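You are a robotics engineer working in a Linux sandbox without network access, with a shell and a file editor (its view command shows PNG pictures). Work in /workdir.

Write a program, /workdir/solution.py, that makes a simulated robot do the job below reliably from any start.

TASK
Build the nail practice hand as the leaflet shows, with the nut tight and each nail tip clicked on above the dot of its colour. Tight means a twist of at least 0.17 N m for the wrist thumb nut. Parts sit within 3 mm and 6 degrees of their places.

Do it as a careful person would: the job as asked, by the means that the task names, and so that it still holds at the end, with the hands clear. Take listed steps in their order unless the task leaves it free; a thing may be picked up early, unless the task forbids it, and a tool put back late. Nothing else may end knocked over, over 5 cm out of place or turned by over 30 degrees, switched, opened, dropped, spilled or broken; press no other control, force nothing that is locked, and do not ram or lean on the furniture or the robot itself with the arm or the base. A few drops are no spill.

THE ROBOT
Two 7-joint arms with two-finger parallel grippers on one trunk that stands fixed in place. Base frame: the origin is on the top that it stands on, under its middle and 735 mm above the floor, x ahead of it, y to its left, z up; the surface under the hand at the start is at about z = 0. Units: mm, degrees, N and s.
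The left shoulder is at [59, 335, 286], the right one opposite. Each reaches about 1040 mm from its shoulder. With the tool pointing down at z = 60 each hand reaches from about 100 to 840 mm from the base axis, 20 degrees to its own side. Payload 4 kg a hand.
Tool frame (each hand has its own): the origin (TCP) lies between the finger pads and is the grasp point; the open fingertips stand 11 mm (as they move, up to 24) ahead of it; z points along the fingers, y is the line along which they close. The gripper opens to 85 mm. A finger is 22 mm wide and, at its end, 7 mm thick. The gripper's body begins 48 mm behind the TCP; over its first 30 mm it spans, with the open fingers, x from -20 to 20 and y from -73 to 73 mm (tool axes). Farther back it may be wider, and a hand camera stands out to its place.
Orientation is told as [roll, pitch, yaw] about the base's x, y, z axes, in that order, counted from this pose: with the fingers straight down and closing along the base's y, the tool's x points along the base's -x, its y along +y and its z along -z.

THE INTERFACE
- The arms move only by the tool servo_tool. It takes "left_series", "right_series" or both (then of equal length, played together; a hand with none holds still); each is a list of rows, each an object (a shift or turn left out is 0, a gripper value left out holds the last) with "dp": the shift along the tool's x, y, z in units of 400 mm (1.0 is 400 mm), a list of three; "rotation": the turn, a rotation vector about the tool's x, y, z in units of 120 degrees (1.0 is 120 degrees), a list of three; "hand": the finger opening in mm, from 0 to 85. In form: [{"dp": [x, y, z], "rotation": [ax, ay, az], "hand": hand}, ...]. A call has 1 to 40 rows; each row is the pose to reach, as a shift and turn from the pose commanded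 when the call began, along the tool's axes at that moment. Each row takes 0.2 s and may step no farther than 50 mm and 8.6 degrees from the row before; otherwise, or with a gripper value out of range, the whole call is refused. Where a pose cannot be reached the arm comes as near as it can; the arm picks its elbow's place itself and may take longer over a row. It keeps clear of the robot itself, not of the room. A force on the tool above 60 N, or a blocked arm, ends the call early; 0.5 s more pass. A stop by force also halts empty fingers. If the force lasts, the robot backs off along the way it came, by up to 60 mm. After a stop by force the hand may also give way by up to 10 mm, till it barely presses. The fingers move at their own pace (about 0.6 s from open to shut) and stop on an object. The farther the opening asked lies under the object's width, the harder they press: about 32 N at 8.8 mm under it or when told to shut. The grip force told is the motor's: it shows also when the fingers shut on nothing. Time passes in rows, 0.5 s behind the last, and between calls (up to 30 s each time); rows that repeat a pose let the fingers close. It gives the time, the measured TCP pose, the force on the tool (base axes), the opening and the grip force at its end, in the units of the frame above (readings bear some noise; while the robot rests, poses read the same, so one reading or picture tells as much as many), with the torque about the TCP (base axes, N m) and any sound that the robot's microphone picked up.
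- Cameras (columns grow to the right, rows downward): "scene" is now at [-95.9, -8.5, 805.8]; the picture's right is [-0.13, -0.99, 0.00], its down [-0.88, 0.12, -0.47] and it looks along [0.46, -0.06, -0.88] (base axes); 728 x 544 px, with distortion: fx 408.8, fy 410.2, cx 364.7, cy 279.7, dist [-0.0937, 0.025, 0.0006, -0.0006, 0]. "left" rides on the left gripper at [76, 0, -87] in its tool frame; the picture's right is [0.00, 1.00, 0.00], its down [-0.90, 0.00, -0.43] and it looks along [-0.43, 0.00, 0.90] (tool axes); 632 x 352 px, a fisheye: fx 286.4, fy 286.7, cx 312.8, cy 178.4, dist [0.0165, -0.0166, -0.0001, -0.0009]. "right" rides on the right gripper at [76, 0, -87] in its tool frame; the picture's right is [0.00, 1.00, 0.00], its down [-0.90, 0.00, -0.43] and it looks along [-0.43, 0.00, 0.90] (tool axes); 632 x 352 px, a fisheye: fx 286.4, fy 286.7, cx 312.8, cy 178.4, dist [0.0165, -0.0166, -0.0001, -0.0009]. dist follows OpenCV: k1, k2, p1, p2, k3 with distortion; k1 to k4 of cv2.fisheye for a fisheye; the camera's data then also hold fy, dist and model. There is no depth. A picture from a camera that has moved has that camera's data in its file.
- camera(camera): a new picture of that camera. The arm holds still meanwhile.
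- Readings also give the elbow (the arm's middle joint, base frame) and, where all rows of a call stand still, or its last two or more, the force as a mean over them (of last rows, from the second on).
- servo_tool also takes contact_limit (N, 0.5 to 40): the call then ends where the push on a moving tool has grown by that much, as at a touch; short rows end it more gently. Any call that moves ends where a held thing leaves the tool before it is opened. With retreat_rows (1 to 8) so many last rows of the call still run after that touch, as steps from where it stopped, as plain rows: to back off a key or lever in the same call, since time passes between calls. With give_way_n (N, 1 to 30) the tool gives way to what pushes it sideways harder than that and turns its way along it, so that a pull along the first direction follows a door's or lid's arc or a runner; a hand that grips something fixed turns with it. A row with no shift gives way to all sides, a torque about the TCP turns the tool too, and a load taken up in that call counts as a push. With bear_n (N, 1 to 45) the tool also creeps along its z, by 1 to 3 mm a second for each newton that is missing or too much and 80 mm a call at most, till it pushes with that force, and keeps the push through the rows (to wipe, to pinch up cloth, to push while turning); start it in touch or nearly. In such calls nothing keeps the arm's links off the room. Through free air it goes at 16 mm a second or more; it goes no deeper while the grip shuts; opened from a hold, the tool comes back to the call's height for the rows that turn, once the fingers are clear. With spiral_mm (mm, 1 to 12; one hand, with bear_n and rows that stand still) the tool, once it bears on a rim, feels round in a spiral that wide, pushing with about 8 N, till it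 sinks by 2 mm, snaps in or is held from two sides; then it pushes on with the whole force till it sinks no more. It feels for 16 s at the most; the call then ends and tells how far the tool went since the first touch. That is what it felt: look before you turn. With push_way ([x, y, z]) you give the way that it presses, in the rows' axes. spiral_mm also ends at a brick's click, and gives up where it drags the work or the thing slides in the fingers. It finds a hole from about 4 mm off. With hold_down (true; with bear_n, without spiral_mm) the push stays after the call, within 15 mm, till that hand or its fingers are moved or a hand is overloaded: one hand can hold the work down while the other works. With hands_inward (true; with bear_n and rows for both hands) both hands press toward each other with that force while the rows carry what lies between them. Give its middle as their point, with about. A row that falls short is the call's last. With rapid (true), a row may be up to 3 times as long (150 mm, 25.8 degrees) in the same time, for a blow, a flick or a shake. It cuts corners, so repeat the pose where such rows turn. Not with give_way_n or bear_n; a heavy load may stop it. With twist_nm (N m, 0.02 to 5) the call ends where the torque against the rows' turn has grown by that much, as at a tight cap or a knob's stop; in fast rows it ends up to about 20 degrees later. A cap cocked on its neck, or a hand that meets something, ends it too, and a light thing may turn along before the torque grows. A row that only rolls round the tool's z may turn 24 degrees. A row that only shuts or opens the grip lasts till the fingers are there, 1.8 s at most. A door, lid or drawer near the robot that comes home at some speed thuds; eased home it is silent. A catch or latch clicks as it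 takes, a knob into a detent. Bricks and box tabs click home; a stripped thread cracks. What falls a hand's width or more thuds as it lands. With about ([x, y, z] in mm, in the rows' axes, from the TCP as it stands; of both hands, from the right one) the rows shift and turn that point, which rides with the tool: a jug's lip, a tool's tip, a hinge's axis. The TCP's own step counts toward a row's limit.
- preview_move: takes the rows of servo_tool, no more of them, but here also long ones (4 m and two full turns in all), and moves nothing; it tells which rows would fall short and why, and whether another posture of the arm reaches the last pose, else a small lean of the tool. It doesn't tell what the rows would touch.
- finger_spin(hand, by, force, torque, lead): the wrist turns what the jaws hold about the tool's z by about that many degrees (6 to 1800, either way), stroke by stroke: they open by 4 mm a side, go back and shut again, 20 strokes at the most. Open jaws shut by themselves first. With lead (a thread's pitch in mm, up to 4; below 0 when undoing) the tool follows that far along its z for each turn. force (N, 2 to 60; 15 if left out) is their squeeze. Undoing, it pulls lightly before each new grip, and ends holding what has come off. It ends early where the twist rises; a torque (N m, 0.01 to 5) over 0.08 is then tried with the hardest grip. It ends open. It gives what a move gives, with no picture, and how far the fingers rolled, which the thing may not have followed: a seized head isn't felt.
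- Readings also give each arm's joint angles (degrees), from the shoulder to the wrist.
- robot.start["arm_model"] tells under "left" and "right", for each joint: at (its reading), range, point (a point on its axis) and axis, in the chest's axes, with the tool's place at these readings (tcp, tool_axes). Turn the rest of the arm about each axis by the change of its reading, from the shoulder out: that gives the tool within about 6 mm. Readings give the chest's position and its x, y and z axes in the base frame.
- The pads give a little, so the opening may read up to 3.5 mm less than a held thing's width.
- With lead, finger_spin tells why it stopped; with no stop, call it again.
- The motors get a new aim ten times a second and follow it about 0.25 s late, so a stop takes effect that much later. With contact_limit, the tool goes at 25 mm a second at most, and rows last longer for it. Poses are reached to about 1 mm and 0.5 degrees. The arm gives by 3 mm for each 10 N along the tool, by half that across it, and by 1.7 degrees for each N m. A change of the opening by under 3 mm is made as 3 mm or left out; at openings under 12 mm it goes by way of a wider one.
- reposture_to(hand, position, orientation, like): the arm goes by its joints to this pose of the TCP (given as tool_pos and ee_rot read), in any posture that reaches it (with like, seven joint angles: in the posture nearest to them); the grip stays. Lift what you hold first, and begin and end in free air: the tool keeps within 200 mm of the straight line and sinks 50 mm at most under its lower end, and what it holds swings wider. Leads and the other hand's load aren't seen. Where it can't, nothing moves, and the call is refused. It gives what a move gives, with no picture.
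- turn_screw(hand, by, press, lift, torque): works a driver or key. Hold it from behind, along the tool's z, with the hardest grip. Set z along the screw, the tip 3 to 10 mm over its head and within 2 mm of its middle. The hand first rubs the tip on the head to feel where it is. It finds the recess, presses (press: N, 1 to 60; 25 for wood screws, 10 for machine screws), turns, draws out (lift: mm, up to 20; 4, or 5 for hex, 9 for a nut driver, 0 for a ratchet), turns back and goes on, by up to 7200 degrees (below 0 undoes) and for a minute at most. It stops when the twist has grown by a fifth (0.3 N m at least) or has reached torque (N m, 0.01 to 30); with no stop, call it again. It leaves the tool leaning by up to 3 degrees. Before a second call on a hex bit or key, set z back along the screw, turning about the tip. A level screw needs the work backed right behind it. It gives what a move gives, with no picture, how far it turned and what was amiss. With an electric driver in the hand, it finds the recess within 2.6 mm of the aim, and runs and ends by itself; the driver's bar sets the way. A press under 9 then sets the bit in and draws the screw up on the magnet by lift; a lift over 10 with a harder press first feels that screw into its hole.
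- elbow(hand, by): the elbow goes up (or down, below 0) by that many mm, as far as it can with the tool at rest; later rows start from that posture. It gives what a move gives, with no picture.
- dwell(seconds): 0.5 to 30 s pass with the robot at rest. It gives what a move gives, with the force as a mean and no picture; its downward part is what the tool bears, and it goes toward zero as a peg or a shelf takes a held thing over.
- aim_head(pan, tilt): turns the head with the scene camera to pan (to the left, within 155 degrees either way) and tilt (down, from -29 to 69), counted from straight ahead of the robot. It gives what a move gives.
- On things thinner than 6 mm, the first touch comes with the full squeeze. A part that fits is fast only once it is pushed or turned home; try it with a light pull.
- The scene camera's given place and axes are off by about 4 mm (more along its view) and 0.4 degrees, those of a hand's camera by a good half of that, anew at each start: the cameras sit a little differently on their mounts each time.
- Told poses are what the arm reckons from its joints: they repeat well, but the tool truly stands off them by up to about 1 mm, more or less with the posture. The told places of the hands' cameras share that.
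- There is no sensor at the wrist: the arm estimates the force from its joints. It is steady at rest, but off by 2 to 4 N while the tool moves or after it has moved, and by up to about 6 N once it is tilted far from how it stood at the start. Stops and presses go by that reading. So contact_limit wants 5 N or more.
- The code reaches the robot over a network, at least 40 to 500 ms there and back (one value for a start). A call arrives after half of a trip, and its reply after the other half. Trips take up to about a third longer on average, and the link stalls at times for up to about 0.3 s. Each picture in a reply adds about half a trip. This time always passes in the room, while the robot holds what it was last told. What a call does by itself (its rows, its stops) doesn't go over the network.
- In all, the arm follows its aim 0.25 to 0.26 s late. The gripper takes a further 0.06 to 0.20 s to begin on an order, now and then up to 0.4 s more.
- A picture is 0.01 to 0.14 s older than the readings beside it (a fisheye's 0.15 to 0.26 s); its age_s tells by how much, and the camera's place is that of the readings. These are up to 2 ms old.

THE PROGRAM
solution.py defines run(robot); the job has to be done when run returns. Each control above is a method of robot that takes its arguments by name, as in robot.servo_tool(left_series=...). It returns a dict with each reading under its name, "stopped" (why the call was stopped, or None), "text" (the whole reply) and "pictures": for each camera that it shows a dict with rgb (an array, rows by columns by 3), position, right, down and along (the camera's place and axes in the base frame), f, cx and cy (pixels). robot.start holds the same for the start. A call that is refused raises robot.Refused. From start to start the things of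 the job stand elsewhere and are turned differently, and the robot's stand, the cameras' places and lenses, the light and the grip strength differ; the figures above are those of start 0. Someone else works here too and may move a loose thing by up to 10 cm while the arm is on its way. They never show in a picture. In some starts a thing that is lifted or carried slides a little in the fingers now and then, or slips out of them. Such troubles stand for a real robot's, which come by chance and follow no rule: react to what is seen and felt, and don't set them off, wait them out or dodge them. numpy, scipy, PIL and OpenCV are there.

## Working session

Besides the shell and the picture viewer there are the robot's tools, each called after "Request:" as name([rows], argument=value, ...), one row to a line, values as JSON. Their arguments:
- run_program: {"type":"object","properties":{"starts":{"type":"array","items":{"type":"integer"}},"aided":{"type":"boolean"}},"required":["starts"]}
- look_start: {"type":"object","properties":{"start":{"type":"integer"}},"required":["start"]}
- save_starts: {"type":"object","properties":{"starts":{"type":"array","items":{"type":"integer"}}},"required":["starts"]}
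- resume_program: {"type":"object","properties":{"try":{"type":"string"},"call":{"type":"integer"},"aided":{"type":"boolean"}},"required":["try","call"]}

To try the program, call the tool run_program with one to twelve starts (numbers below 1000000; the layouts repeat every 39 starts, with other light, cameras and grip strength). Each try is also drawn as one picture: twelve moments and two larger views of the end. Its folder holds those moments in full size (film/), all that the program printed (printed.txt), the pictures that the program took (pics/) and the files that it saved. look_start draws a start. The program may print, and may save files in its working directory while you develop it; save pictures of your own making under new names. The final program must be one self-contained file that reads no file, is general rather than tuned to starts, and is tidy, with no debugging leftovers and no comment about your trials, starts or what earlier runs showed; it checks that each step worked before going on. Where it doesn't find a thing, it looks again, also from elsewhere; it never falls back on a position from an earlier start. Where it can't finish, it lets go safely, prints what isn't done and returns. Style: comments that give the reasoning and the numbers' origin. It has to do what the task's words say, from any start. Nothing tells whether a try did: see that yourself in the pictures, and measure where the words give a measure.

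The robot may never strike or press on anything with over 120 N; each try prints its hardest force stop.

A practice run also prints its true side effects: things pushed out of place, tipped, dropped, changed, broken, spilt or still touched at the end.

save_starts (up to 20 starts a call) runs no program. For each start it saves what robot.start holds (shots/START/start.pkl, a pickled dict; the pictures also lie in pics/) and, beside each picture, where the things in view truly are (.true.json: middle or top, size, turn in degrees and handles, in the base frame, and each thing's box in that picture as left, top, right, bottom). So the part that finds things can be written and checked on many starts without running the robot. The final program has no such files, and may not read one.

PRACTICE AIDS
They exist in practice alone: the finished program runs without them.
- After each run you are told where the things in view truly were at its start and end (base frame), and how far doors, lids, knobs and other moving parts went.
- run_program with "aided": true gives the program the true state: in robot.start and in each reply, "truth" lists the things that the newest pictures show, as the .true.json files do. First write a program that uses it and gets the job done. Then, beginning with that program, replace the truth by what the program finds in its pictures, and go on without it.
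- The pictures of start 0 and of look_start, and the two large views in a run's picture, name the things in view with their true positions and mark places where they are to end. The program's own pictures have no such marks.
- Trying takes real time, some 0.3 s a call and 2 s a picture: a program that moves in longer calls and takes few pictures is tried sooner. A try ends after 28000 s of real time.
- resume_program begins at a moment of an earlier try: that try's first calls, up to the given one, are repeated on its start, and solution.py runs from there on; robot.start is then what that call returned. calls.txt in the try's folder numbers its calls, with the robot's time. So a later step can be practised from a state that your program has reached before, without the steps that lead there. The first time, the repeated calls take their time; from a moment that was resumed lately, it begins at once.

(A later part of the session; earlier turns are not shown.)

Request:
run_program(starts=[42,46,50,56,63,48], aided=true)

```text
start 42: the program ran to its end; ended at 3717 s after 1715 calls; force stops 0; side effects: none; picture: runs/032_start42/film.png
truly, at the start (base frame, mm): practice hand rest middle [554.0, 59.0, 31.0], turned 4.0 degrees; palm piece middle [775.0, -86.0, 16.0], turned -178.0 degrees; practice thumb middle [216.0, -52.0, 12.0], turned -180.0 degrees; practice finger middle [371.0, -39.0, 12.0], turned 150.0 degrees; practice long finger middle [265.0, -68.0, 12.0], turned -180.0 degrees; practice finger middle [167.0, -61.0, 12.0], turned -180.0 degrees; practice little finger middle [314.0, -54.0, 12.0], turned -180.0 degrees; hand back piece middle [905.0, -82.0, 10.0], turned -178.0 degrees; red nail tip middle [292.0,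 55.0, 8.0], turned 175.0 degrees; white nail tip middle [186.0, 54.0, 8.0], turned -130.0 degrees; pink nail tip middle [363.0, 35.0, 8.0], turned -180.0 degrees; purple nail tip middle [239.0, 34.0, 8.0], turned 102.0 degrees; teal nail tip middle [91.0, 37.0, 4.0], turned 22.0 degrees; wrist thumb nut middle [730.0, 166.0, 7.0], turned -97.0 degrees; practice hand leaflet middle [500.0, -306.0, 133.0], turned -177.0 degrees; finger parts tray middle [265.0, -35.0, 5.0], turned -180.0 degrees
truly, at the end (base frame, mm): practice hand rest middle [518.0, 59.0, 31.0], turned -10.0 degrees; palm piece middle [515.0, 107.0, 26.0], turned -10.0 degrees; practice thumb middle [572.0, 83.0, 34.0], turned 47.0 degrees; practice finger middle [478.0, 31.0, 34.0], turned -20.0 degrees; practice long finger middle [506.0, 18.0, 35.0], turned -3.0 degrees; practice finger middle [540.0, 24.0, 34.0], turned 11.0 degrees; practice little finger middle [454.0, 52.0, 34.0], turned -36.0 degrees; hand back piece middle [515.0, 108.0, 44.0], turned -10.0 degrees; red nail tip middle [592.0, 64.0, 41.0], turned 47.0 degrees; white nail tip middle [547.0, -12.0, 41.0], turned 10.0 degrees; pink nail tip middle [503.0, -26.0, 42.0], turned -4.0 degrees; purple nail tip middle [466.0, -3.0, 41.0], turned -19.0 degrees; teal nail tip middle [436.0, 28.0, 41.0], turned -36.0 degrees; wrist thumb nut middle [516.0, 141.0, 57.0], turned -109.0 degrees; day cream jar middle [370.0, -590.0, 217.0], turned -180.0 degrees; payment card middle [490.0, -550.0, 185.0], turned 90.0 degrees
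truly, parts that move: card reader enter key slides from 0 (shut) to 2 (open) mm: -0 at the start, -0 to -0 on the way, -0 at the end; card reader five key slides from 0 (shut) to 2 (open) mm: -0 at the start, -0 to -0 on the way, -0 at the end; card reader cancel key slides from 0 (shut) to 2 (open) mm: -0 at the start, -0 to -0 on the way, -0 at the end
                                                                                                                                                                                                                                                                                                                                                                                                                                                                                                                                                                                                                                                                                                                                                                                                                                                                                                                                                                                                                                                                                                                                                                                                                                                                                                                                                                                                                                                                                                                                                                                                                                                                                                                                                                                                                                                                                                                                                                                                                                       .
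pped in row 3 (lef | the hands get no hold of the back. | the hands get no hold of the back. | the red tip has slipped out of the jaws. | the white tip has slipped out of the jaws. | the pink tip has slipped out of the jaws. | the pink tip finds no tenon, and may be the wrong way round. | the pink tip finds no tenon, and may be the wrong way round. | the purple tip has slipped out of the jaws. | the teal tip has slipped out of the jaws. | The hand is built, its nut tight and all tips clicked on.
calls 1716 real 7964 cpu 825 t 3717.2

start 46: the program ran to its end; ended at 4440 s after 2400 calls; force stops 0; side effects: none; picture: runs/032_start46/film.png
truly, at the start (base frame, mm): practice hand rest middle [303.0, 214.0, 31.0], turned -91.0 degrees; palm piece middle [365.0, 436.0, 16.0], turned -100.0 degrees; practice thumb middle [402.0, -134.0, 12.0], turned -90.0 degrees; practice finger middle [411.0, 13.0, 12.0], turned -90.0 degrees; practice long finger middle [474.0, -95.0, 12.0], turned -4.0 degrees; practice finger middle [411.0, -183.0, 12.0], turned -90.0 degrees; practice little finger middle [426.0, -64.0, 12.0], turned 174.0 degrees; hand back piece middle [387.0, 564.0, 10.0], turned -100.0 degrees; red nail tip middle [303.0, -258.0, 4.0], turned 177.0 degrees; white nail tip middle [208.0, 37.0, 4.0], turned -106.0 degrees; pink nail tip middle [315.0, 13.0, 8.0], turned -90.0 degrees; purple nail tip middle [321.0, -148.0, 8.0], turned -54.0 degrees; teal nail tip middle [255.0, -222.0, 4.0], turned -100.0 degrees; wrist thumb nut middle [273.0, 559.0, 11.0], turned -126.0 degrees; practice hand leaflet middle [645.0, 123.0, 133.0], turned -90.0 degrees; finger parts tray middle [385.0, -85.0, 5.0], turned -90.0 degrees
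truly, at the end (base frame, mm): practice hand rest middle [303.0, 214.0, 31.0], turned -91.0 degrees; palm piece middle [349.0, 224.0, 26.0], turned -91.0 degrees; practice thumb middle [333.0, 165.0, 34.0], turned -35.0 degrees; practice finger middle [268.0, 249.0, 34.0], turned -100.0 degrees; practice long finger middle [258.0, 217.0, 34.0], turned -85.0 degrees; practice finger middle [270.0, 186.0, 34.0], turned -69.0 degrees; practice little finger middle [286.0, 278.0, 34.0], turned -118.0 degrees; hand back piece middle [350.0, 224.0, 44.0], turned -91.0 degrees; red nail tip middle [316.0, -20.0, 11.0], turned 44.0 degrees; white nail tip middle [208.0, 37.0, 4.0], turned -106.0 degrees; pink nail tip middle [315.0, 13.0, 8.0], turned -90.0 degrees; purple nail tip middle [321.0, -148.0, 8.0], turned -54.0 degrees; teal nail tip middle [255.0, -222.0, 4.0], turned -100.0 degrees; wrist thumb nut middle [383.0, 229.0, 57.0], turned 134.0 degrees; finger parts tray middle [385.0, -85.0, 5.0], turned -90.0 degrees; guest water cup middle [900.0, -350.0, 228.0], turned 180.0 degrees
truly, parts that move: card reader enter key slides from 0 (shut) to 2 (open) mm: -0 at the start, -0 to -0 on the way, -0 at the end; card reader cancel key slides from 0 (shut) to 2 (open) mm: -0 at the start, -0 to -0 on the way, -0 at the end
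                                                                                                                                                                                                                                                                                                                                                                                                                                                                                                                                                                                                                                                                                                                                                                                                                                                                                                                                                                                                                                                                                                                                                                                                                                                                                                                                                                                                                                                                                                                                                                                                                                                                                                                                                                                                                                                                                                                                                                                                                                      .
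f the jaws. | the little finger has slipped out of the jaws. | the finger has slipped out of the jaws. | the jaws don't get down beside the finger. | the jaws don't get down beside the finger. | the jaws don't get down beside the finger. | the thumb has slipped out of the jaws. | the finger has slipped out of the jaws. | the long finger has slipped out of the jaws. | the red tip has slipped out of the jaws. | the red tip is not to be found. | Going on without it: the red tip could not be put on.
calls 2401 real 6087 cpu 1158 t 4440.4

start 50: the program ran to its end; ended at 2305 s after 896 calls; force stops 0; side effects: none; picture: runs/032_start50/film.png
truly, at the start (base frame, mm): practice hand rest middle [313.0, 227.0, 31.0], turned -92.0 degrees; palm piece middle [379.0, 445.0, 16.0], turned -80.0 degrees; practice thumb middle [497.0, -113.0, 12.0], turned 3.0 degrees; practice finger middle [471.0, 188.0, 8.0], turned 1.0 degrees; practice long finger middle [400.0, -79.0, 12.0], turned 85.0 degrees; practice finger middle [398.0, -169.0, 12.0], turned 86.0 degrees; practice little finger middle [412.0, -43.0, 12.0], turned -90.0 degrees; hand back piece middle [357.0, 574.0, 10.0], turned -80.0 degrees; red nail tip middle [323.0, -43.0, 8.0], turned -90.0 degrees; white nail tip middle [316.0, -171.0, 8.0], turned 99.0 degrees; pink nail tip middle [230.0, 29.0, 4.0], turned -71.0 degrees; purple nail tip middle [286.0, -50.0, 8.0], turned -29.0 degrees; teal nail tip middle [323.0, -141.0, 8.0], turned -90.0 degrees; wrist thumb nut middle [272.0, 373.0, 11.0], turned 162.0 degrees; finger parts tray middle [393.0, -92.0, 5.0], turned -90.0 degrees; practice hand leaflet middle [654.0, 145.0, 133.0], turned -89.0 degrees
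truly, at the end (base frame, mm): practice hand rest middle [313.0, 227.0, 31.0], turned -92.0 degrees; palm piece middle [361.0, 236.0, 26.0], turned -92.0 degrees; practice thumb middle [344.0, 176.0, 34.0], turned -37.0 degrees; practice finger middle [272.0, 195.0, 22.0], turned 176.0 degrees; practice long finger middle [400.0, -79.0, 12.0], turned 85.0 degrees; practice finger middle [282.0, 198.0, 38.0], turned -70.0 degrees; practice little finger middle [298.0, 290.0, 34.0], turned -120.0 degrees; hand back piece middle [357.0, 574.0, 10.0], turned -80.0 degrees; red nail tip middle [376.0, -121.0, 8.0], turned -89.0 degrees; white nail tip middle [316.0, -171.0, 8.0], turned 99.0 degrees; pink nail tip middle [315.0, -91.0, 8.0], turned -58.0 degrees; purple nail tip middle [286.0, -50.0, 8.0], turned -29.0 degrees; teal nail tip middle [323.0, -141.0, 8.0], turned -90.0 degrees; wrist thumb nut middle [327.0, 474.0, 11.0], turned 173.0 degrees; palm parts tray middle [336.0, 506.0, 5.0], turned -80.0 degrees
truly, parts that move: card reader enter key slides from 0 (shut) to 2 (open) mm: -0 at the start, -0 to -0 on the way, -0 at the end; card reader cancel key slides from 0 (shut) to 2 (open) mm: -0 at the start, -0 to -0 on the way, -0 at the end
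                                                                                                                                                                                                                                                                                                                                                                                                                                                                                                                                                                                                                                                                                                                                                                                                                                                                                                                                                                                                                                                                                                                                                                                                                                                                                                                                                                                                                                                                                                                                                                                                                                                                                                                                                                                                                                                                                                                                                                                                                                       .
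he palm has slipped out of the jaws. | the little finger has slipped out of the jaws. | the finger has slipped out of the jaws. | the finger doesn't go on. | no arm gets hold of the finger. | no arm gets hold of the finger. | no arm gets hold of the finger. | no arm gets hold of the finger. | no arm gets hold of the finger. | no arm gets hold of the finger. | no arm gets hold of the finger. | Stopping: the finger could not be put on. | Not done: finger, long finger, back, nut, red tip, white tip
calls 897 real 3692 cpu 1081 t 2304.6

start 56: the program ran to its end; ended at 1923 s after 1129 calls; force stops 0; side effects: none; picture: runs/032_start56/film.png
truly, at the start (base frame, mm): practice hand rest middle [541.0, 38.0, 31.0], turned -177.0 degrees; palm piece middle [786.0, 18.0, 16.0], turned 156.0 degrees; practice thumb middle [223.0, -50.0, 12.0], turned 178.0 degrees; practice finger middle [491.0, -145.0, 8.0], turned 88.0 degrees; practice long finger middle [271.0, -68.0, 12.0], turned 178.0 degrees; practice finger middle [173.0, -57.0, 12.0], turned 178.0 degrees; practice little finger middle [321.0, -56.0, 12.0], turned 178.0 degrees; hand back piece middle [902.0, -60.0, 10.0], turned 119.0 degrees; red nail tip middle [301.0, 62.0, 8.0], turned 161.0 degrees; white nail tip middle [369.0, 29.0, 8.0], turned -172.0 degrees; pink nail tip middle [100.0, 35.0, 4.0], turned 35.0 degrees; purple nail tip middle [339.0, 70.0, 8.0], turned 83.0 degrees; teal nail tip middle [244.0, 35.0, 8.0], turned -11.0 degrees; wrist thumb nut middle [911.0, 76.0, 11.0], turned 51.0 degrees; practice hand leaflet middle [538.0, -306.0, 133.0], turned -176.0 degrees; finger parts tray middle [272.0, -35.0, 5.0], turned 178.0 degrees
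truly, at the end (base frame, mm): practice hand rest middle [541.0, 38.0, 31.0], turned -178.0 degrees; palm piece middle [555.0, -8.0, 26.0], turned -179.0 degrees; practice thumb middle [223.0, -50.0, 12.0], turned 178.0 degrees; practice finger middle [502.0, 60.0, 29.0], turned -179.0 degrees; practice long finger middle [271.0, -68.0, 12.0], turned 178.0 degrees; practice finger middle [171.0, -52.0, 12.0], turned 179.0 degrees; practice little finger middle [603.0, 59.0, 34.0], turned 159.0 degrees; hand back piece middle [902.0, -60.0, 10.0], turned 119.0 degrees; red nail tip middle [301.0, 62.0, 8.0], turned 161.0 degrees; white nail tip middle [369.0, 29.0, 8.0], turned -172.0 degrees; pink nail tip middle [100.0, 35.0, 4.0], turned 35.0 degrees; purple nail tip middle [339.0, 70.0, 8.0], turned 83.0 degrees; teal nail tip middle [244.0, 35.0, 8.0], turned -11.0 degrees; wrist thumb nut middle [911.0, 76.0, 11.0], turned 51.0 degrees; day cream jar middle [370.0, -590.0, 217.0], turned -180.0 degrees; payment card middle [490.0, -550.0, 185.0], turned 90.0 degrees
truly, parts that move: card reader enter key slides from 0 (shut) to 2 (open) mm: -0 at the start, -0 to -0 on the way, -0 at the end; card reader cancel key slides from 0 (shut) to 2 (open) mm: -0 at the start, -0 to -0 on the way, -0 at the end; card reader five key slides from 0 (shut) to 2 (open) mm: -0 at the start, -0 to -0 on the way, -0 at the end
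                                                                                                                                                                                                                                                                                                                                                                                                                                                                                                                                                                                                                                                                                                                                                                                                                                                                                                                                                                                                                                                                                                                                                                                                                                                                                                                                                                                                                                                                                                                                                                                                                                                                                                                                                                                                                                                                                                                                                                                                                                                                                                                                                                                .
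the little finger has slipped out of the jaws. | the finger has slipped out of the jaws. | the finger doesn't go on. | the finger doesn't go on. | the finger doesn't go on. | the finger doesn't go on. | the finger doesn't go on. | the finger doesn't go on. | Stopping: the finger could not be put on. | Not done: finger, thumb, finger, long finger, back, nut, red
calls 1130 real 3277 cpu 297 t 1923.1

start 63: the program ran to its end; ended at 2104 s after 1187 calls; force stops 0; side effects: none; picture: runs/032_start63/film.png
truly, at the start (base frame, mm): practice hand rest middle [538.0, 19.0, 31.0], turned -178.0 degrees; palm piece middle [791.0, -21.0, 16.0], turned 163.0 degrees; practice thumb middle [257.0, -179.0, 8.0], turned 91.0 degrees; practice finger middle [488.0, -162.0, 8.0], turned 120.0 degrees; practice long finger middle [265.0, -68.0, 12.0], turned -180.0 degrees; practice finger middle [191.0, -98.0, 12.0], turned -21.0 degrees; practice little finger middle [314.0, -54.0, 12.0], turned 180.0 degrees; hand back piece middle [915.0, -59.0, 10.0], turned 163.0 degrees; red nail tip middle [275.0, 37.0, 8.0], turned -4.0 degrees; white nail tip middle [333.0, 50.0, 8.0], turned 40.0 degrees; pink nail tip middle [382.0, 38.0, 8.0], turned 55.0 degrees; purple nail tip middle [210.0, 32.0, 8.0], turned -23.0 degrees; teal nail tip middle [116.0, 87.0, 4.0], turned -15.0 degrees; wrist thumb nut middle [888.0, 91.0, 11.0], turned -168.0 degrees; practice hand leaflet middle [573.0, -310.0, 133.0], turned -179.0 degrees; card reader enter key middle [564.0, -536.0, 210.0], slid to -0.0 (shut 0.0, open 2.0)
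truly, at the end (base frame, mm): practice hand rest middle [537.0, 19.0, 31.0], turned -178.0 degrees; palm piece middle [550.0, -28.0, 26.0], turned -178.0 degrees; practice thumb middle [189.0, -86.0, 12.0], turned -25.0 degrees; practice finger middle [491.0, 16.0, 23.0], turned -90.0 degrees; practice long finger middle [265.0, -68.0, 12.0], turned -180.0 degrees; practice finger middle [509.0, 49.0, 34.0], turned -158.0 degrees; practice little finger middle [599.0, 39.0, 34.0], turned 155.0 degrees; hand back piece middle [915.0, -59.0, 10.0], turned 163.0 degrees; red nail tip middle [275.0, 37.0, 8.0], turned -4.0 degrees; white nail tip middle [333.0, 50.0, 8.0], turned 40.0 degrees; pink nail tip middle [382.0, 38.0, 8.0], turned 55.0 degrees; purple nail tip middle [210.0, 32.0, 8.0], turned -23.0 degrees; teal nail tip middle [116.0, 87.0, 4.0], turned -15.0 degrees; wrist thumb nut middle [888.0, 91.0, 11.0], turned -168.0 degrees; day cream jar middle [370.0, -590.0, 217.0], turned -180.0 degrees; payment card middle [490.0, -550.0, 185.0], turned 90.0 degrees
truly, parts that move: card reader enter key slides from 0 (shut) to 2 (open) mm: -0 at the start, -0 to -0 on the way, -0 at the end; card reader five key slides from 0 (shut) to 2 (open) mm: -0 at the start, -0 to -0 on the way, -0 at the end; card reader cancel key slides from 0 (shut) to 2 (open) mm: -0 at the start, -0 to -0 on the way, -0 at the end
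                                                                                                                                                                                                                                                                                                                                                                                                                                                                                                                                                                                                                                                                                                                                                                                                                                                                                                                                                                                                                                                                                                                                                                                                                                                                                                                                                                                                                                                                                                                                                                                                                                                                                                                                                                                                                                                                                                                                                                                                                                                                                                                                              .
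the little finger has slipped out of the jaws. | the finger has slipped out of the jaws. | the thumb has slipped out of the jaws. | the thumb doesn't go on. | the thumb doesn't go on. | the thumb doesn't go on. | the thumb doesn't go on. | the thumb doesn't go on. | the thumb doesn't go on. | Stopping: the thumb could not be put on. | Not done: thumb, finger, long finger, back, nut, red tip, wh
calls 1188 real 3530 cpu 408 t 2103.9

start 48: the program ran to its end; ended at 5507 s after 2400 calls; force stops 0; side effects: none; picture: runs/032_start48/film.png
truly, at the start (base frame, mm): practice hand rest middle [349.0, 197.0, 31.0], turned -173.0 degrees; palm piece middle [329.0, 444.0, 16.0], turned -115.0 degrees; practice thumb middle [402.0, -134.0, 12.0], turned -90.0 degrees; practice finger middle [411.0, 13.0, 12.0], turned -90.0 degrees; practice long finger middle [418.0, -85.0, 12.0], turned -90.0 degrees; practice finger middle [422.0, -181.0, 12.0], turned 100.0 degrees; practice little finger middle [404.0, -36.0, 12.0], turned -90.0 degrees; hand back piece middle [384.0, 562.0, 10.0], turned -115.0 degrees; red nail tip middle [315.0, -36.0, 8.0], turned -90.0 degrees; white nail tip middle [281.0, -164.0, 8.0], turned -65.0 degrees; pink nail tip middle [315.0, 13.0, 8.0], turned -90.0 degrees; purple nail tip middle [312.0, -235.0, 4.0], turned 104.0 degrees; teal nail tip middle [236.0, -225.0, 4.0], turned -75.0 degrees; wrist thumb nut middle [285.0, 591.0, 11.0], turned 120.0 degrees; finger parts tray middle [385.0, -85.0, 5.0], turned -90.0 degrees; practice hand leaflet middle [661.0, 175.0, 133.0], turned -87.0 degrees
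truly, at the end (base frame, mm): practice hand rest middle [349.0, 197.0, 31.0], turned -173.0 degrees; palm piece middle [367.0, 152.0, 26.0], turned -174.0 degrees; practice thumb middle [304.0, 160.0, 34.0], turned -118.0 degrees; practice finger middle [319.0, 229.0, 34.0], turned -146.0 degrees; practice long finger middle [346.0, 241.0, 34.0], turned -166.0 degrees; practice finger middle [379.0, 235.0, 34.0], turned 178.0 degrees; practice little finger middle [410.0, 222.0, 34.0], turned 161.0 degrees; hand back piece middle [366.0, 152.0, 44.0], turned -173.0 degrees; red nail tip middle [280.0, 173.0, 41.0], turned -118.0 degrees; white nail tip middle [299.0, 259.0, 41.0], turned -151.0 degrees; pink nail tip middle [368.0, 166.0, 54.0], turned -120.0 degrees; purple nail tip middle [312.0, -235.0, 4.0], turned 104.0 degrees; teal nail tip middle [236.0, -225.0, 4.0], turned -75.0 degrees; wrist thumb nut middle [375.0, 120.0, 57.0], turned -124.0 degrees; finger parts tray middle [384.0, -85.0, 5.0], turned -90.0 degrees
                                                                                                                                                                                                                                                                                                                                                                                                                                                                                                                                                                                                                                                                                                                                                                                                                                                                                                                                                                                                                                                                                                                                                                                                                                                                                                                                                                                                    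                                                                                                                                                                                                                                                                                                                                                                                                                                                                                                                                                                                                                                   .
ws. | the little finger has slipped out of the jaws. | the finger has slipped out of the jaws. | the thumb has slipped out of the jaws. | the finger has slipped out of the jaws. | the long finger has slipped out of the jaws. | the nut has slipped out of the jaws. | the red tip has slipped out of the jaws. | the white tip has slipped out of the jaws. | the pink tip has slipped out of the jaws. | the pink tip is not to be found. | the pink tip is not to be found. | the pink tip is not to be found.
calls 2401 real 6558 cpu 761 t 5506.9
```

```bash
cd /workdir; for s in 56 63 50; do echo "#### $s"; grep -v "^survey\|  rest\|^elbow\|  ->\|  tray\|  stock\|  in hand\|  at grip\|  down\|  base\|force on the tool changed" runs/032_start$s/printed.txt | awk '/^DROP/{n++} {a[NR]=$0; if(/^DROP/) last[n]=NR} END{k=last[n]; if('$s'==63) k=last[n-1]; for(i=k;i<k+(('$s'==63)?15:17);i++) print a[i]}' | cut -c1-185; done
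```

```text
#### 56
DROP finger 263 [489.3 121.2  96.9]
Trying again: the finger has slipped out of the jaws.
  sits finger [-0.3  1.   0.2 -0.   0.  -2.5] 0.14 0.92 T[503, 73] z14 yaw -176 tilt 12 wanted [511.4  67.9  26. ] yaw -156.5 tilt 0.0 False
  examined finger [173.6 -58.1   4.9] yaw 177.8 tilt 1.7 0.92 1.00 0.56 level 0.92 0.54 T[173, -57] z4 yaw 178 tilt 0
-- mount finger [('right', [88.0, 0.0])] None 281
  located finger [173.9 -57.9   4.4] yaw 177.8 tilt 0.0 0.96 1.00 0.28 T[173, -57] z4 yaw 178 tilt 0
  gripped 17.6 30.3 [ 0.3 -0.3  0.  -0.   0.   0. ] 0.91
Trying again: the finger doesn't go on.
  sits finger [-0.5  0.5  0.1 -0.  -0.  -4.7] 0.23 1.00 T[503, 70] z14 yaw -176 tilt 11 wanted [511.7  67.7  26.4] yaw -156.5 tilt 0.0 False
  examined finger [173.2 -57.5   4.4] yaw 177.7 tilt 0.2 0.93 1.00 0.58 level 0.93 0.58 T[173, -57] z4 yaw 178 tilt 0
-- mount finger [('right', [88.0, 0.0])] None 423
  located finger [173.1 -57.4   4.3] yaw 177.7 tilt 0.0 0.95 1.00 0.30 T[173, -57] z4 yaw 178 tilt 0
  gripped 17.6 30.7 [ 0.5 -0.9  0.  -0.  -0.  -0. ] 0.88
Trying again: the finger doesn't go on.
  sits finger [-0.7 -0.9  0.4 -0.  -0.  -3.2] 0.22 0.92 T[503, 68] z14 yaw -176 tilt 11 wanted [511.3  68.3  26.2] yaw -156.5 tilt 0.0 False
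  examined finger [173.1 -56.4   3.6] yaw 177.4 tilt 2.3 0.94 1.00 0.59 level 0.93 0.57 T[173, -56] z4 yaw 177 tilt 0
-- mount finger [('right', [87.0, 0.0])] None 568
#### 63
DROP finger 244 [496.3  64.1  95.2]
Trying again: the finger has slipped out of the jaws.
  sits finger [ 0.  -2.4 -0.3 -0.  -0.  -3.2] 0.11 0.92 T[493, 14] z13 yaw -100 tilt 90 wanted [508.6  50.9  26. ] yaw -156.6 tilt 0.0 False
  examined finger [191.4 -98.    4.7] yaw -20.5 tilt 1.7 0.93 1.00 0.57 level 0.92 0.55 T[191, -98] z4 yaw -21 tilt 0
-- mount finger [('left', [69.0, 0.0])] None 266
  located finger [191.2 -98.8   4.5] yaw -20.8 tilt 0.0 0.94 1.00 0.35 T[191, -98] z4 yaw -21 tilt 0
  gripped 17.6 29.5 [-0.4  0.   0.  -0.   0.  -0.1] 0.95
  sits finger [ 1.1 -0.1  3.4  0.   0.   0. ] 0.72 1.00 T[510, 49] z27 yaw -157 tilt 9 wanted [508.7  50.4  25.8] yaw -156.9 tilt 0.0 False
== thumb 295
-- mount thumb [('left', [-180.0, 10.0])] None 295
  located thumb [ 257.9 -178.8    0.3] yaw 90.6 tilt 0.0 0.91 1.00 0.39 T[257, -179] z0 yaw 91 tilt 0
  gripped 21.6 29.0 [ 0.1  0.   0.  -0.  -0.   0.3] 0.93
DROP thumb 309 [ 309.3 -156.5   75.9]
Trying again: the thumb has slipped out of the jaws.
  sits thumb [-0.4 -0.4  0.1 -0.  -0.  -4.7] 0.14 1.00 T[284, -166] z-3 yaw 89 tilt 37 wanted [489.8 -13.9  25.5] yaw -121.5 tilt 0.0 False
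#### 50
DROP finger 235 [255.5 188.   94.9]
Trying again: the finger has slipped out of the jaws.
  sits finger [-0.7 -1.4  0.   0.  -0.  -0.3] 0.05 1.00 T[272, 201] z11 yaw 177 tilt 176 wanted [281.1 199.9  25.8] yaw -71.3 tilt 0.0 False
  examined finger [ 399.2 -170.     4.7] yaw 86.4 tilt 0.6 0.94 1.00 0.61 level 0.94 0.60 T[398, -169] z4 yaw 86 tilt 0
-- mount finger [('right', [176.0, 0.0])] None 252
  located finger [ 399.  -169.6    4.7] yaw 85.9 tilt 0.0 0.93 0.98 0.35 T[398, -169] z4 yaw 86 tilt 0
  gripped 17.6 31.0 [ 0.3  0.3  0.  -0.  -0.  -0.1] 0.95
Trying again: the finger doesn't go on.
  sits finger [-0.6 -1.8  0.   0.  -0.  -1.3] 0.04 1.00 T[272, 199] z11 yaw 177 tilt 176 wanted [280.9 199.6  26. ] yaw -71.2 tilt 0.0 False
  examined finger [ 399.1 -170.2    5. ] yaw 86.4 tilt 0.6 0.94 1.00 0.60 level 0.94 0.59 T[398, -170] z4 yaw 86 tilt 0
-- mount finger [('right', [176.0, 0.0])] None 387
  located finger [ 398.9 -170.2    5. ] yaw 85.9 tilt 0.0 0.95 0.98 0.32 T[398, -170] z4 yaw 86 tilt 0
  gripped 17.6 30.9 [ 0.1  0.8  0.  -0.  -0.  -0.1] 0.96
  sits finger [ 2.2 -1.9  7.6 -0.   0.   2.1] 0.66 1.00 T[282, 198] z26 yaw -70 tilt 7 wanted [280.2 199.9  25.8] yaw -71.7 tilt 0.0 False
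== thumb 480
-- slide thumb [('left', [4.0, 0.0])] [ 470.8 -117.4    4.3] yaw 3.7 tilt 0.0 480
  located thumb [ 497.7 -114.1    3.4] yaw 3.5 tilt 0.0 0.94 0.83 0.32 T[497, -113] z4 yaw 3 tilt 0
```

```bash
cd /workdir; for s in 46 48; do echo "#### $s"; grep -v "^survey\|  rest\|^elbow\|  ->\|  tray\|  in hand\|  at grip\|  down\|  base\|force on the tool changed" runs/032_start$s/printed.txt | awk '/^DROP/{n++} {a[NR]=$0; if(/^DROP/) last[n]=NR} END{k=last[n]; for(i=k;i<k+20;i++) print a[i]}' | cut -c1-175; done; echo; grep -h "  sits" runs/031*/printed.txt | awk '{gsub(/[\[\]]/," "); k=$2; o=0; if($3=="tip"||$3=="finger"){k=($3=="tip")?"tip":"finger";o=1}; if(k=="thumb")k="finger"; m=$(9+o); if(m>0.42) print k, $(5+o)}' | sort -k1,1 -k2,2n | awk '{if($1!=p){printf "\n%s: ",$1;p=$1}; printf "%s ",$2}'
```

```text
#### 46
DROP red tip 858 [310.3 -66.4  81.2]
Trying again: the red tip has slipped out of the jaws.
  sits red tip [ 2.2  1.1  0.1 -0.   0.  -4.8] 0.34 1.00 T[316, -20] z2 yaw 44 tilt 90 wanted [317.3 142.3  36.6] yaw -35.1 tilt 0.0 False
search red tip 250 [300. -60.   0.] 735
  stock [('purple tip', [321.0, -148.0], 0.94), ('pink tip', [314.0, 14.0], 0.86)] dropped []
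  fallen? red tip [314.5 -17.6   6.9] yaw -43.4 tilt 0.0 0.57
  examined red tip [314.2 -17.8   8.3] yaw -44.0 tilt 0.0 0.54 1.00 -0.00 level 0.47 -0.14 T[316, -20] z2 yaw 44 tilt 90
search red tip 250 [270.  90.   0.] 643
  stock [('pink tip', [314.0, 14.0], 0.88)] dropped []
  fallen? red tip [317.2 -23.2  -2.6] yaw 127.2 tilt 0.0 0.73
  examined red tip [314.5 -17.9   9. ] yaw 128.0 tilt 0.0 0.56 1.00 0.04 level 0.43 -0.19 T[316, -20] z2 yaw 44 tilt 90
  examined red tip [314.4 -17.8   9.5] yaw 128.1 tilt 0.0 0.52 1.00 0.01 level 0.43 -0.17 T[316, -20] z2 yaw 44 tilt 90
Planning anew: the red tip is not where it seemed to be.
search red tip 250 [330. -30.   0.] 735
  stock [('purple tip', [321.0, -148.0], 0.94), ('teal tip', [254.0, -222.0], 0.88), ('pink tip', [315.0, 14.0], 0.86)] dropped []
  fallen? red tip [314.3 -17.7  -1.1] yaw -42.4 tilt 0.0 0.60
search red tip 250 [210. -30.   0.] 641
  stock [('teal tip', [255.0, -222.0], 0.95), ('pink tip', [315.0, 14.0], 0.9), ('white tip', [207.0, 38.0], 0.73)] dropped []
  fallen? red tip [312.9 -18.2  13.2] yaw 125.8 tilt 0.0 0.58
search red tip 250 [420.  60.   0.] 590
#### 48
DROP pink tip 1052 [367.3 194.9  93.3]
Trying again: the pink tip has slipped out of the jaws.
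  sits pink tip [-0.2 -2.3  1.1  0.   0.   0.9] 0.49 1.00 T[368, 166] z50 yaw -120 tilt 0 wanted [336.7 284.   36.5] yaw -167.2 tilt 0.0 False
search pink tip 250 [360. 180.   0.] 748
  stock [] dropped []
search pink tip 250 [450. 240.   0.] 647
  stock [] dropped []
search pink tip 250 [240. 240.   0.] 611
  stock [] dropped []
search pink tip 180 [360. 180.   0.] 748
  stock [] dropped []
search pink tip 180 [300. 120.   0.] 708
  stock [] dropped []
search pink tip 180 [480. 210.   0.] 684
  stock [] dropped []
search pink tip 180 [330. 300.   0.] 663
  stock [] dropped []
search pink tip 180 [240. 240.   0.] 635
  stock [] dropped []
search pink tip 180 [450. 300.   0.] 618


back: -0.1 0.1 0.1 0.5 0.7 0.9 
finger: 0.5 0.7 0.8 0.8 0.8 0.8 0.8 0.9 0.9 0.9 0.9 1. 1. 1. 1.1 1.1 1.2 1.2 1.3 1.4 1.4 1.5 1.5 1.6 1.7 1.7 1.8 2. 2. 2.1 
nut: -0.8 -0.4 -0.4 -0.3 -0.3 -0.1 1.5 1.7 5.5 5.6 5.7 6.1 6.1 6.2 6.3 6.5 6.5 7.1 
palm: 0.2 0.7 0.7 1. 1. 1.2 1.3 
tip: -0.4 -0.2 -0.2 -0.2 -0.1 -0. -0. 0.1 0.2 0.2 0.2 0.3 0.3 0.4 0.4 0.5 0.5 0.6 0.7 0.7 0.8 0.8 1.1 1.1 1.2 1.6 1.7 1.7 1.7 2.1 2.2 
```

```bash
cd /workdir; grep -n "^==\|^--\|Trying\|Planning\|Going on\|CRASH\|NO ROUTE\|STRAY\|REFUSED\|DROP" runs/032_start42/printed.txt | cut -c1-130 | sed -n '1,90p' | awk '{printf "%s | ", $0}' | sed "s/Trying again: //g; s/has slipped out of the jaws/slip/g; s/Planning anew/PA/g; s/None//g" | cut -c1-4200
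```

```text
15:== palm 48 | 30:-- slide palm [('right', [-13.0, 20.0])] [774.6 -84.9   5.4] yaw -147.9 tilt 0.0 74 | 42:-- mount palm [('left', [120.0, -30.0])]  97 | 47:DROP palm 122 [447.2 159.1 100.1] | 48:the palm slip. | 56:-- carry palm [('right', [168.0, 1.0])] [780.6 -97.8   4. ] yaw -58.2 tilt 0.0 145 | 64:-- mount palm [('right', [32.0, 10.0])]  179 | 75:== little finger 204 | 76:-- mount little finger [('left', [-90.0, 0.0])]  204 | 81:DROP little finger 223 [453.8 -28.1  94.8] | 82:the little finger slip. | 90:-- carry little finger [('left', [40.0, 12.0])] [ 355.8 -108.1    4. ] yaw -60.0 tilt 0.0 246 | 99:-- mount little finger [('left', [30.0, 0.0])]  270 | 112:== finger 292 | 113:-- mount finger [('left', [60.0, 0.0])]  292 | 118:DROP finger 304 [442.1  -2.9  95.8] | 119:the finger slip. | 125:-- mount finger [('right', [90.0, 0.0])]  323 | 137:== thumb 352 | 138:-- mount thumb [('left', [90.0, -10.0])]  352 | 143:DROP thumb 373 [309.9 -32.4  82.9] | 144:the thumb slip. | 152:-- mount thumb [('left', [67.0, 20.0])]  396 | 164:== finger 421 | 195:-- carry finger [('left', [-152.0, -4.0])] [325.3 -16.9   4. ] yaw 119.9 tilt 0.0 471 | 204:-- mount finger [('left', [-150.0, 0.0])]  496 | 209:DROP finger 508 [350.1 -21.5  82.3] | 210:the finger slip. | 219:-- mount finger [('left', [-139.0, 0.0])]  529 | 232:== long finger 554 | 233:-- mount long finger [('left', [-90.0, 0.0])]  554 | 238:DROP long finger 567 [297.6 -70.8  74.4] | 239:the long finger slip. | 249:-- mount long finger [('left', [-89.0, 0.0])]  593 | 261:== back 617 | 262:-- slide back [('right', [32.0, 40.0])] [773.2 -71.3   4.6] yaw 106.6 tilt 0.0 617 | 276:-- mount back [('left', [-78.0, 15.0]), ('right', [-78.0, -10.0])]  647 | 331:the hands were stopped round the back: stopped in row 3 (left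 hand): the held thing left the tool; the commanded | 357:-- mount back [('left', [-39.0, -0.0]), ('right', [-41.0, -11.0])]  780 | 374:the hands get no hold of the back. | 384:-- mount back [('left', [-39.0, -0.0]), ('right', [-41.0, -11.0])]  839 | 401:the hands get no hold of the back. | 411:-- mount back [('right', [139.0, 21.0]), ('left', [141.0, 0.0])]  899 | 446:== nut 950 | 447:-- mount nut [('left', [88.0, 0.0])]  950 | 470:== red tip 992 | 471:-- mount red tip [('left', [84.0, 0.0])]  992 | 479:DROP red tip 1007 [385.4  55.8  92.6] | 480:the red tip slip. | 488:-- slide red tip [('left', [-176.0, 0.0])] [363.7  60.1   4. ] yaw -176.4 tilt 0.0 1029 | 498:-- turn red tip [('left', [90.0, 65.0])]  1050 | 512:-- mount red tip [('left', [174.0, 0.0])]  1095 | 532:== white tip 1129 | 533:-- mount white tip [('right', [-42.0, 0.0])]  1129 | 541:DROP white tip 1150 [286.9  69.3  75.2] | 542:the white tip slip. | 550:-- slide white tip [('left', [-104.0, 0.0])] [276.6  48.8   4. ] yaw -104.4 tilt 0.0 1173 | 560:-- mount white tip [('right', [-15.0, 0.0])]  1194 | 583:== pink tip 1235 | 584:-- mount pink tip [('left', [-98.0, 0.0])]  1235 | 592:DROP pink tip 1254 [472.1 -45.   92. ] | 593:the pink tip slip. | 605:-- mount pink tip [('left', [-94.0, 0.0])]  1282 | 628:the pink tip finds no tenon, and may be the wrong way round. | 636:-- mount pink tip [('right', [86.0, 0.0])]  1366 | 658:the pink tip finds no tenon, and may be the wrong way round. | 667:-- mount pink tip [('right', [88.0, 0.0])]  1448 | 685:== purple tip 1486 | 686:-- mount purple tip [('left', [10.0, 0.0])]  1486 | 691:PA: the purple tip lies otherwise than planned for. | 692:-- mount purple tip [('left', [-168.0, 0.0])]  1498 | 700:DROP purple tip 1513 [262.   15.6  71.5] | 701:the purple tip slip. | 709:--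 carry purple tip [('left', [-123.0, 0.0])] [265.4  13.2   4. ] yaw 119.9 tilt 0.0 1534 | 717:-- turn purple tip [('left', [-150.0, 65.0])]  1559 | 729:-- mount purple tip [('left', [139.0, 0.0])]  1589 | 750:== teal tip 1622 | 751:-- slide teal tip [('right', [51.0, -30.0])] [98.7 93.3 -0.1] yaw 20.9 tilt 0.0 1622 | 760:-- mount teal tip [('right', [111.0, -10.0])]  1642 | 768:DROP teal tip 1653 [409.9 -57.8  96.9] | 769:the teal tip slip. | 777:-- mount teal tip [('right', [96.0, 0.0])]  1675 | 
```

```bash
cd /workdir; sed -n '276,346p' runs/032_start42/printed.txt | grep -v "^survey\|^elbow\|  ->\|  tray" | cut -c1-215 | awk 'NR<3 || NR>14' | grep -v "^  clamp " ; sed -n '357,374p' runs/032_start42/printed.txt | grep "squeeze\|clamped\|located" | cut -c1-170;  sed -n '594,630p' runs/032_start42/printed.txt | grep -v "^survey\|^elbow\|  ->\|  tray\|  rest\|stock" | cut -c1-170
```

```text
-- mount back [('left', [-78.0, 15.0]), ('right', [-78.0, -10.0])] None 647
  rest [553.8  59.6  -0.4] yaw 4.2 tilt 0.0 0.77 0.49 T[554, 59] z0 yaw 4 tilt 0
  clamped [ 1.4 -0.9 -0.   0.   0.  -1.3] 0.86 0.88
  back [-0.  -0.1  0.7  0.1 -0.8  0.1] 0.69 0.86 squeeze 10 [769.5 -65.5  67.9] yaw 113.2 tilt 0.9 T[770, -65] z67 yaw 113 tilt 1
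  [691] servo_tool right hand out of reach, approached as far as the arm can: row 2 (row 2: joint 7 at its end (1 is at the shoulder); short by 4.0 mm and 1.0 degrees)
  back [ 0.9 -2.4 -2.4  0.9 -2.7  1.7] 0.65 0.92 squeeze 19 [572.3  83.8  71.1] yaw 20.3 tilt 4.1 T[573, 84] z66 yaw 21 tilt 4
  rest [553.6  59.5  -0.1] yaw 4.1 tilt 0.0 0.67 0.38 T[554, 59] z0 yaw 4 tilt 0
  back [ 0.1  0.  -0.7  0.1 -0.9  0.1] 0.65 0.95 squeeze 19 [572.4  83.8  70.5] yaw 20.5 tilt 4.9 T[572, 84] z66 yaw 21 tilt 4
  [694] servo_tool right hand out of reach, approached as far as the arm can: row 2 (row 2: joint 7 at its end (1 is at the shoulder); short by 6.0 mm and 2.0 degrees)
  back [-0.4 -1.2 -0.3  0.2 -0.8  1.7] 0.67 0.93 squeeze 20 [569.3  85.6  71.2] yaw 19.9 tilt 5.1 T[570, 86] z66 yaw 20 tilt 4
  back [ 0.1 -0.1 -0.   0.2 -0.2  0.1] 0.65 0.94 squeeze 20 [569.3  85.5  71.2] yaw 20.0 tilt 5.3 T[570, 86] z66 yaw 20 tilt 5
  [697] servo_tool right hand out of reach, approached as far as the arm can: row 1 (row 1: joint 7 at its end (1 is at the shoulder); short by 3.0 mm and 1.0 degrees)
  back [ 0.  -1.5 -0.4 -0.3 -0.1  1.3] 0.68 0.94 squeeze 17 [568.   86.5  70.3] yaw 19.9 tilt 4.9 T[568, 86] z66 yaw 20 tilt 4
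  back [-0.4  0.2  0.1 -0.4  0.3  0.2] 0.70 0.92 squeeze 17 [565.8  85.5  82.4] yaw 20.1 tilt 4.6 T[566, 85] z78 yaw 20 tilt 4
  [701] servo_tool right hand out of reach, approached as far as the arm can: row 2 (row 2: joint 7 at its end (1 is at the shoulder); short by 6.0 mm and 2.0 degrees)
  back [-0.3 -2.3  0.6  0.2  0.6  2.7] 0.70 0.89 squeeze 14 [562.   87.1  80.6] yaw 20.6 tilt 3.6 T[562, 87] z78 yaw 21 tilt 3
  back [-0.  -0.   0.3 -0.   0.1  0. ] 0.71 0.89 squeeze 14 [562.   87.   80.9] yaw 20.6 tilt 3.5 T[562, 87] z78 yaw 21 tilt 3
  [704] servo_tool right hand out of reach, approached as far as the arm can: row 2 (row 2: joint 7 at its end (1 is at the shoulder); short by 6.0 mm and 2.0 degrees)
  back [-0.2 -2.2  0.1 -0.2  0.7  2.5] 0.74 0.89 squeeze 7 [559.6  88.9  78.8] yaw 21.0 tilt 2.2 T[560, 89] z77 yaw 21 tilt 1
  back [-0.  -0.2  0.3 -0.2 -0.5  0.7] 0.66 0.87 squeeze 9 [551.4  84.2 109.4] yaw 21.7 tilt 2.7 T[552, 84] z109 yaw 22 tilt 1
  [708] servo_tool right hand out of reach, approached as far as the arm can: row 3 (row 3: joint 7 at its end (1 is at the shoulder); short by 6.0 mm and 2.0 degrees)
  back [-0.8 -2.3  2.  -0.8  1.7  2.3] 0.63 0.86 squeeze 1 [549.3  88.3 104.8] yaw 21.8 tilt 1.3 T[550, 88] z103 yaw 22 tilt 3
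  back [-0.1  0.1 -0.1 -0.5  0.6  0.2] 0.69 0.85 squeeze 1 [549.2  88.3 104.7] yaw 22.0 tilt 1.8 T[550, 88] z103 yaw 22 tilt 3
  [711] servo_tool right hand out of reach, approached as far as the arm can: row 2 (row 2: joint 7 at its end (1 is at the shoulder); short by 4.0 mm and 2.0 degrees)
  back [-0.7 -2.9  2.3 -0.4  2.9  3. ] 0.68 0.85 squeeze -6 [548.1  91.4 102.9] yaw 23.3 tilt 3.7 T[550, 91] z98 yaw 23 tilt 5
  back [ 1.9  0.6 -2.   0.5  0.3  2.1] 0.11 0.84 squeeze -12 [524.4  83.7 178.4] yaw 24.5 tilt 4.3 T[529, 81] z170 yaw 43 tilt 12
  [716] servo_tool right hand out of reach, approached as far as the arm can: row 2 (row 2: joint 6, 7 at its end (1 is at the shoulder); short by 11.0 mm and 3.0 degrees)
  [717] servo_tool right hand out of reach, approached as far as the arm can: row 1 (row 1: joint 6, 7 at its end (1 is at the shoulder); short by 9.0 mm and 3.0 degrees)
  [719] servo_tool stopped in row 3 (left hand): the held thing left the tool; the commanded pose is now the measured one
Trying again: the hands were stopped round the back: stopped in row 3 (left hand): the held thing left the tool; the commanded pose is now the measured one.
  rest [553.2  59.8  -0.1] yaw 4.2 tilt 0.0 0.93 0.66 T[554, 59] z0 yaw 4 tilt 0
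  rest [553.1  59.4  -0.5] yaw 4.1 tilt 0.0 0.74 0.44 T[554, 59] z0 yaw 4 tilt 0
  sits back [ 0.3 -3.4 -2.  -0.  -0.  -1.5] 0.15 0.96 T[520, 81] z40 yaw 31 tilt 5 wanted [538.  105.   37.5] yaw 4.1 tilt 0.0 False
search back 250 [780. -60.   0.] 741
  stock [] dropped []
search back 250 [690. -90.   0.] 680
  squeeze 5.5
  squeeze 8.9
  squeeze 11.7
  squeeze 13.8
  clamped [ 1.2 -1.9 -0.  -0.  -0.   0.5] 0.44 0.75
  sits pink tip [  0.3   3.5   0.6  -0.    0.  -11.5] 0.49 1.00 T[323, -122] z4 yaw 177 tilt 0 wanted [562.8 -27.4  36.7] yaw 10.2 tilt 0.0 False
search pink tip 250 [480. -60.   0.] 741
search pink tip 250 [ 570. -120.    0.] 663
search pink tip 250 [450.  60.   0.] 632
  examined pink tip [ 322.1 -121.7    4.2] yaw 176.3 tilt 0.0 0.98 1.00 0.73 level 0.98 0.73 T[323, -122] z4 yaw 177 tilt 0
-- mount pink tip [('left', [-94.0, 0.0])] None 1282
  ways 0.651 0.290
  located pink tip [ 321.8 -121.7    4. ] yaw 176.5 tilt 0.0 0.96 1.00 0.31 T[323, -122] z4 yaw 177 tilt 0
  colour {'pink tip': 0.7}
  at grip [ 0.  -0.4  0.6  0.   0.1 -0.1] [-0.2  0.8 -1. ]
  ground 0.2 [-1.   1.4  3.5] 4.0
  gripped 14.0 31.3 [-0.8 -0.2 -0.   0.  -0.   0.5] 0.89
  base long finger [ 0.7 -0.3  0.3 -0.  -0.   0.3] 0.93 0.54 T[557, 15] z26 yaw 10 tilt 0 [556.2  14.7  26.1] yaw 10.5 tilt 0.0
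  in hand [-0.8 -0.8  0. ] [ 0.  -0.  -0.1] 0.85 0.49 0.44 [561.9 -26.8  69.9] yaw 9.9 tilt 0.0 T[562, -28] z70 yaw 10 tilt 0
  in hand [-0.8 -0.9  0. ] [ 0.  -0.2 -0.3] 0.89 0.49 0.41 [561.8 -26.8  69.9] yaw 9.7 tilt 0.2 T[562, -28] z70 yaw 10 tilt 0
  touch [-0.1 -1.3  1.3 -0.1 -0.1  0.2] [ 0.8 -1.1  3.5] 0
  touch [-0.7  1.8  1.4  0.3  0.2  0.3] [-4.2  3.8  7.2] 0
  touch [ 1.3 -0.6  3.2  0.1 -0.  -0.2] [-1.6  1.2  8.1] 0
  touch [ 1.2 -0.1  3.3 -0.3 -0.1 -0.1] [0.1 1.1 6.5] 0
  touch [ 1.4  0.1  3.4  0.  -0.3 -0.1] [0.  0.9 5.8] 0
  touch [ 1.2 -0.4  3.3 -0.1 -0.  -0.1] [0.  0.8 6.2] 0
  touch [ 1.3 -0.3  3.7 -0.1 -0.  -0.1] [-0.8  1.2  6.5] 0
  touch [ 1.4  0.1  3.1 -0.  -0.  -0.1] [-0.4  1.2  6.5] 0
  touch [ 1.3 -0.3  3.9 -0.1 -0.2  0.3] [-0.5  0.9  6.7] 0
  touch [ 1.  -0.   4.1 -0.1 -0.2  0.3] [0.3 0.9 7.1] 0
  touch [ 1.1 -0.5  3.8 -0.1 -0.2  0.3] [-0.6  1.5  6.9] 0
Trying again: the pink tip finds no tenon, and may be the wrong way round.
  in hand [2.4 0.5 0. ] [-0. -0. -0.] 0.80 0.50 0.51 [ 321.9 -119.7   44.2] yaw -3.5 tilt 0.2 T[323, -119] z44 yaw 176 tilt 1
  in hand [2.5 0.7 0. ] [-0.  -0.1  0.2] 0.82 0.49 0.49 [ 321.7 -119.6   44.2] yaw -3.3 tilt 0.2 T[323, -119] z44 yaw 176 tilt 1
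```

```bash
cd /workdir; for f in runs/02[016]_*/printed.txt runs/031*/printed.txt; do grep -H -B1 -A7 "has slipped out\|has shifted in\|slipped between" $f | grep "stopped in row\|slipped\|shifted\|  sits" | sed 's/printed.txt//; s/runs\///; s/servo_tool stopped in//; s/the held thing left.*//; s/Trying again: //; s/wanted.*//; s/sits.*T\[/T[/' | awk '{printf "%s ", $0} END{if(NR)print ""}' | sed 's/ 0[0-9][0-9]_start[0-9]*\/[-:]/ /g' | cut -c1-330; done; grep -c "out of reach" runs/0[23][0-9]_*/printed.txt | grep -v ":0"
```

```text
020_start1/-  [129]  row 6 (right hand):  the finger has slipped out of the jaws.   T[349, 79] z0 yaw -72 tilt 0  
020_start2/-  [532]  row 5 (right hand):  the white tip has slipped out of the jaws.   T[603, -131] z0 yaw -27 tilt 180    T[603, -131] z0 yaw -27 tilt 180  
020_start8/-  [236]  row 12 (right hand):  the long finger has slipped out of the jaws. 
021_start18/-  [579]  row 4 (left hand):  the purple tip has slipped out of the jaws.   T[175, -50] z4 yaw -104 tilt 180    [807]  row 7 (right hand):  Letting go here: the purple tip has slipped out of the jaws.   T[212, -35] z4 yaw 105 tilt 0  
026_start1/-  [85]  row 8 (left hand):  the palm has slipped out of the jaws. 
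026_start23/-  [1138]  row 10 (right hand):  the purple tip has slipped out of the jaws. 
026_start5/-  [228]  row 4 (right hand):  the finger has slipped out of the jaws.   T[263, 176] z26 yaw -63 tilt 0  
031_start1/-  [451]  row 6 (right hand):  the pink tip has slipped out of the jaws.   T[236, -8] z0 yaw -94 tilt 180  
031_start24/-  [159]  row 10 (left hand):  the little finger has slipped out of the jaws.   T[414, -29] z-3 yaw 91 tilt 90  
runs/020_start0/printed.txt:3
runs/020_start3/printed.txt:1
runs/021_start15/printed.txt:11
runs/026_start1/printed.txt:19
runs/027_start7/printed.txt:1
runs/028_start7/printed.txt:10
runs/031_start5/printed.txt:1
runs/032_start42/printed.txt:9
```

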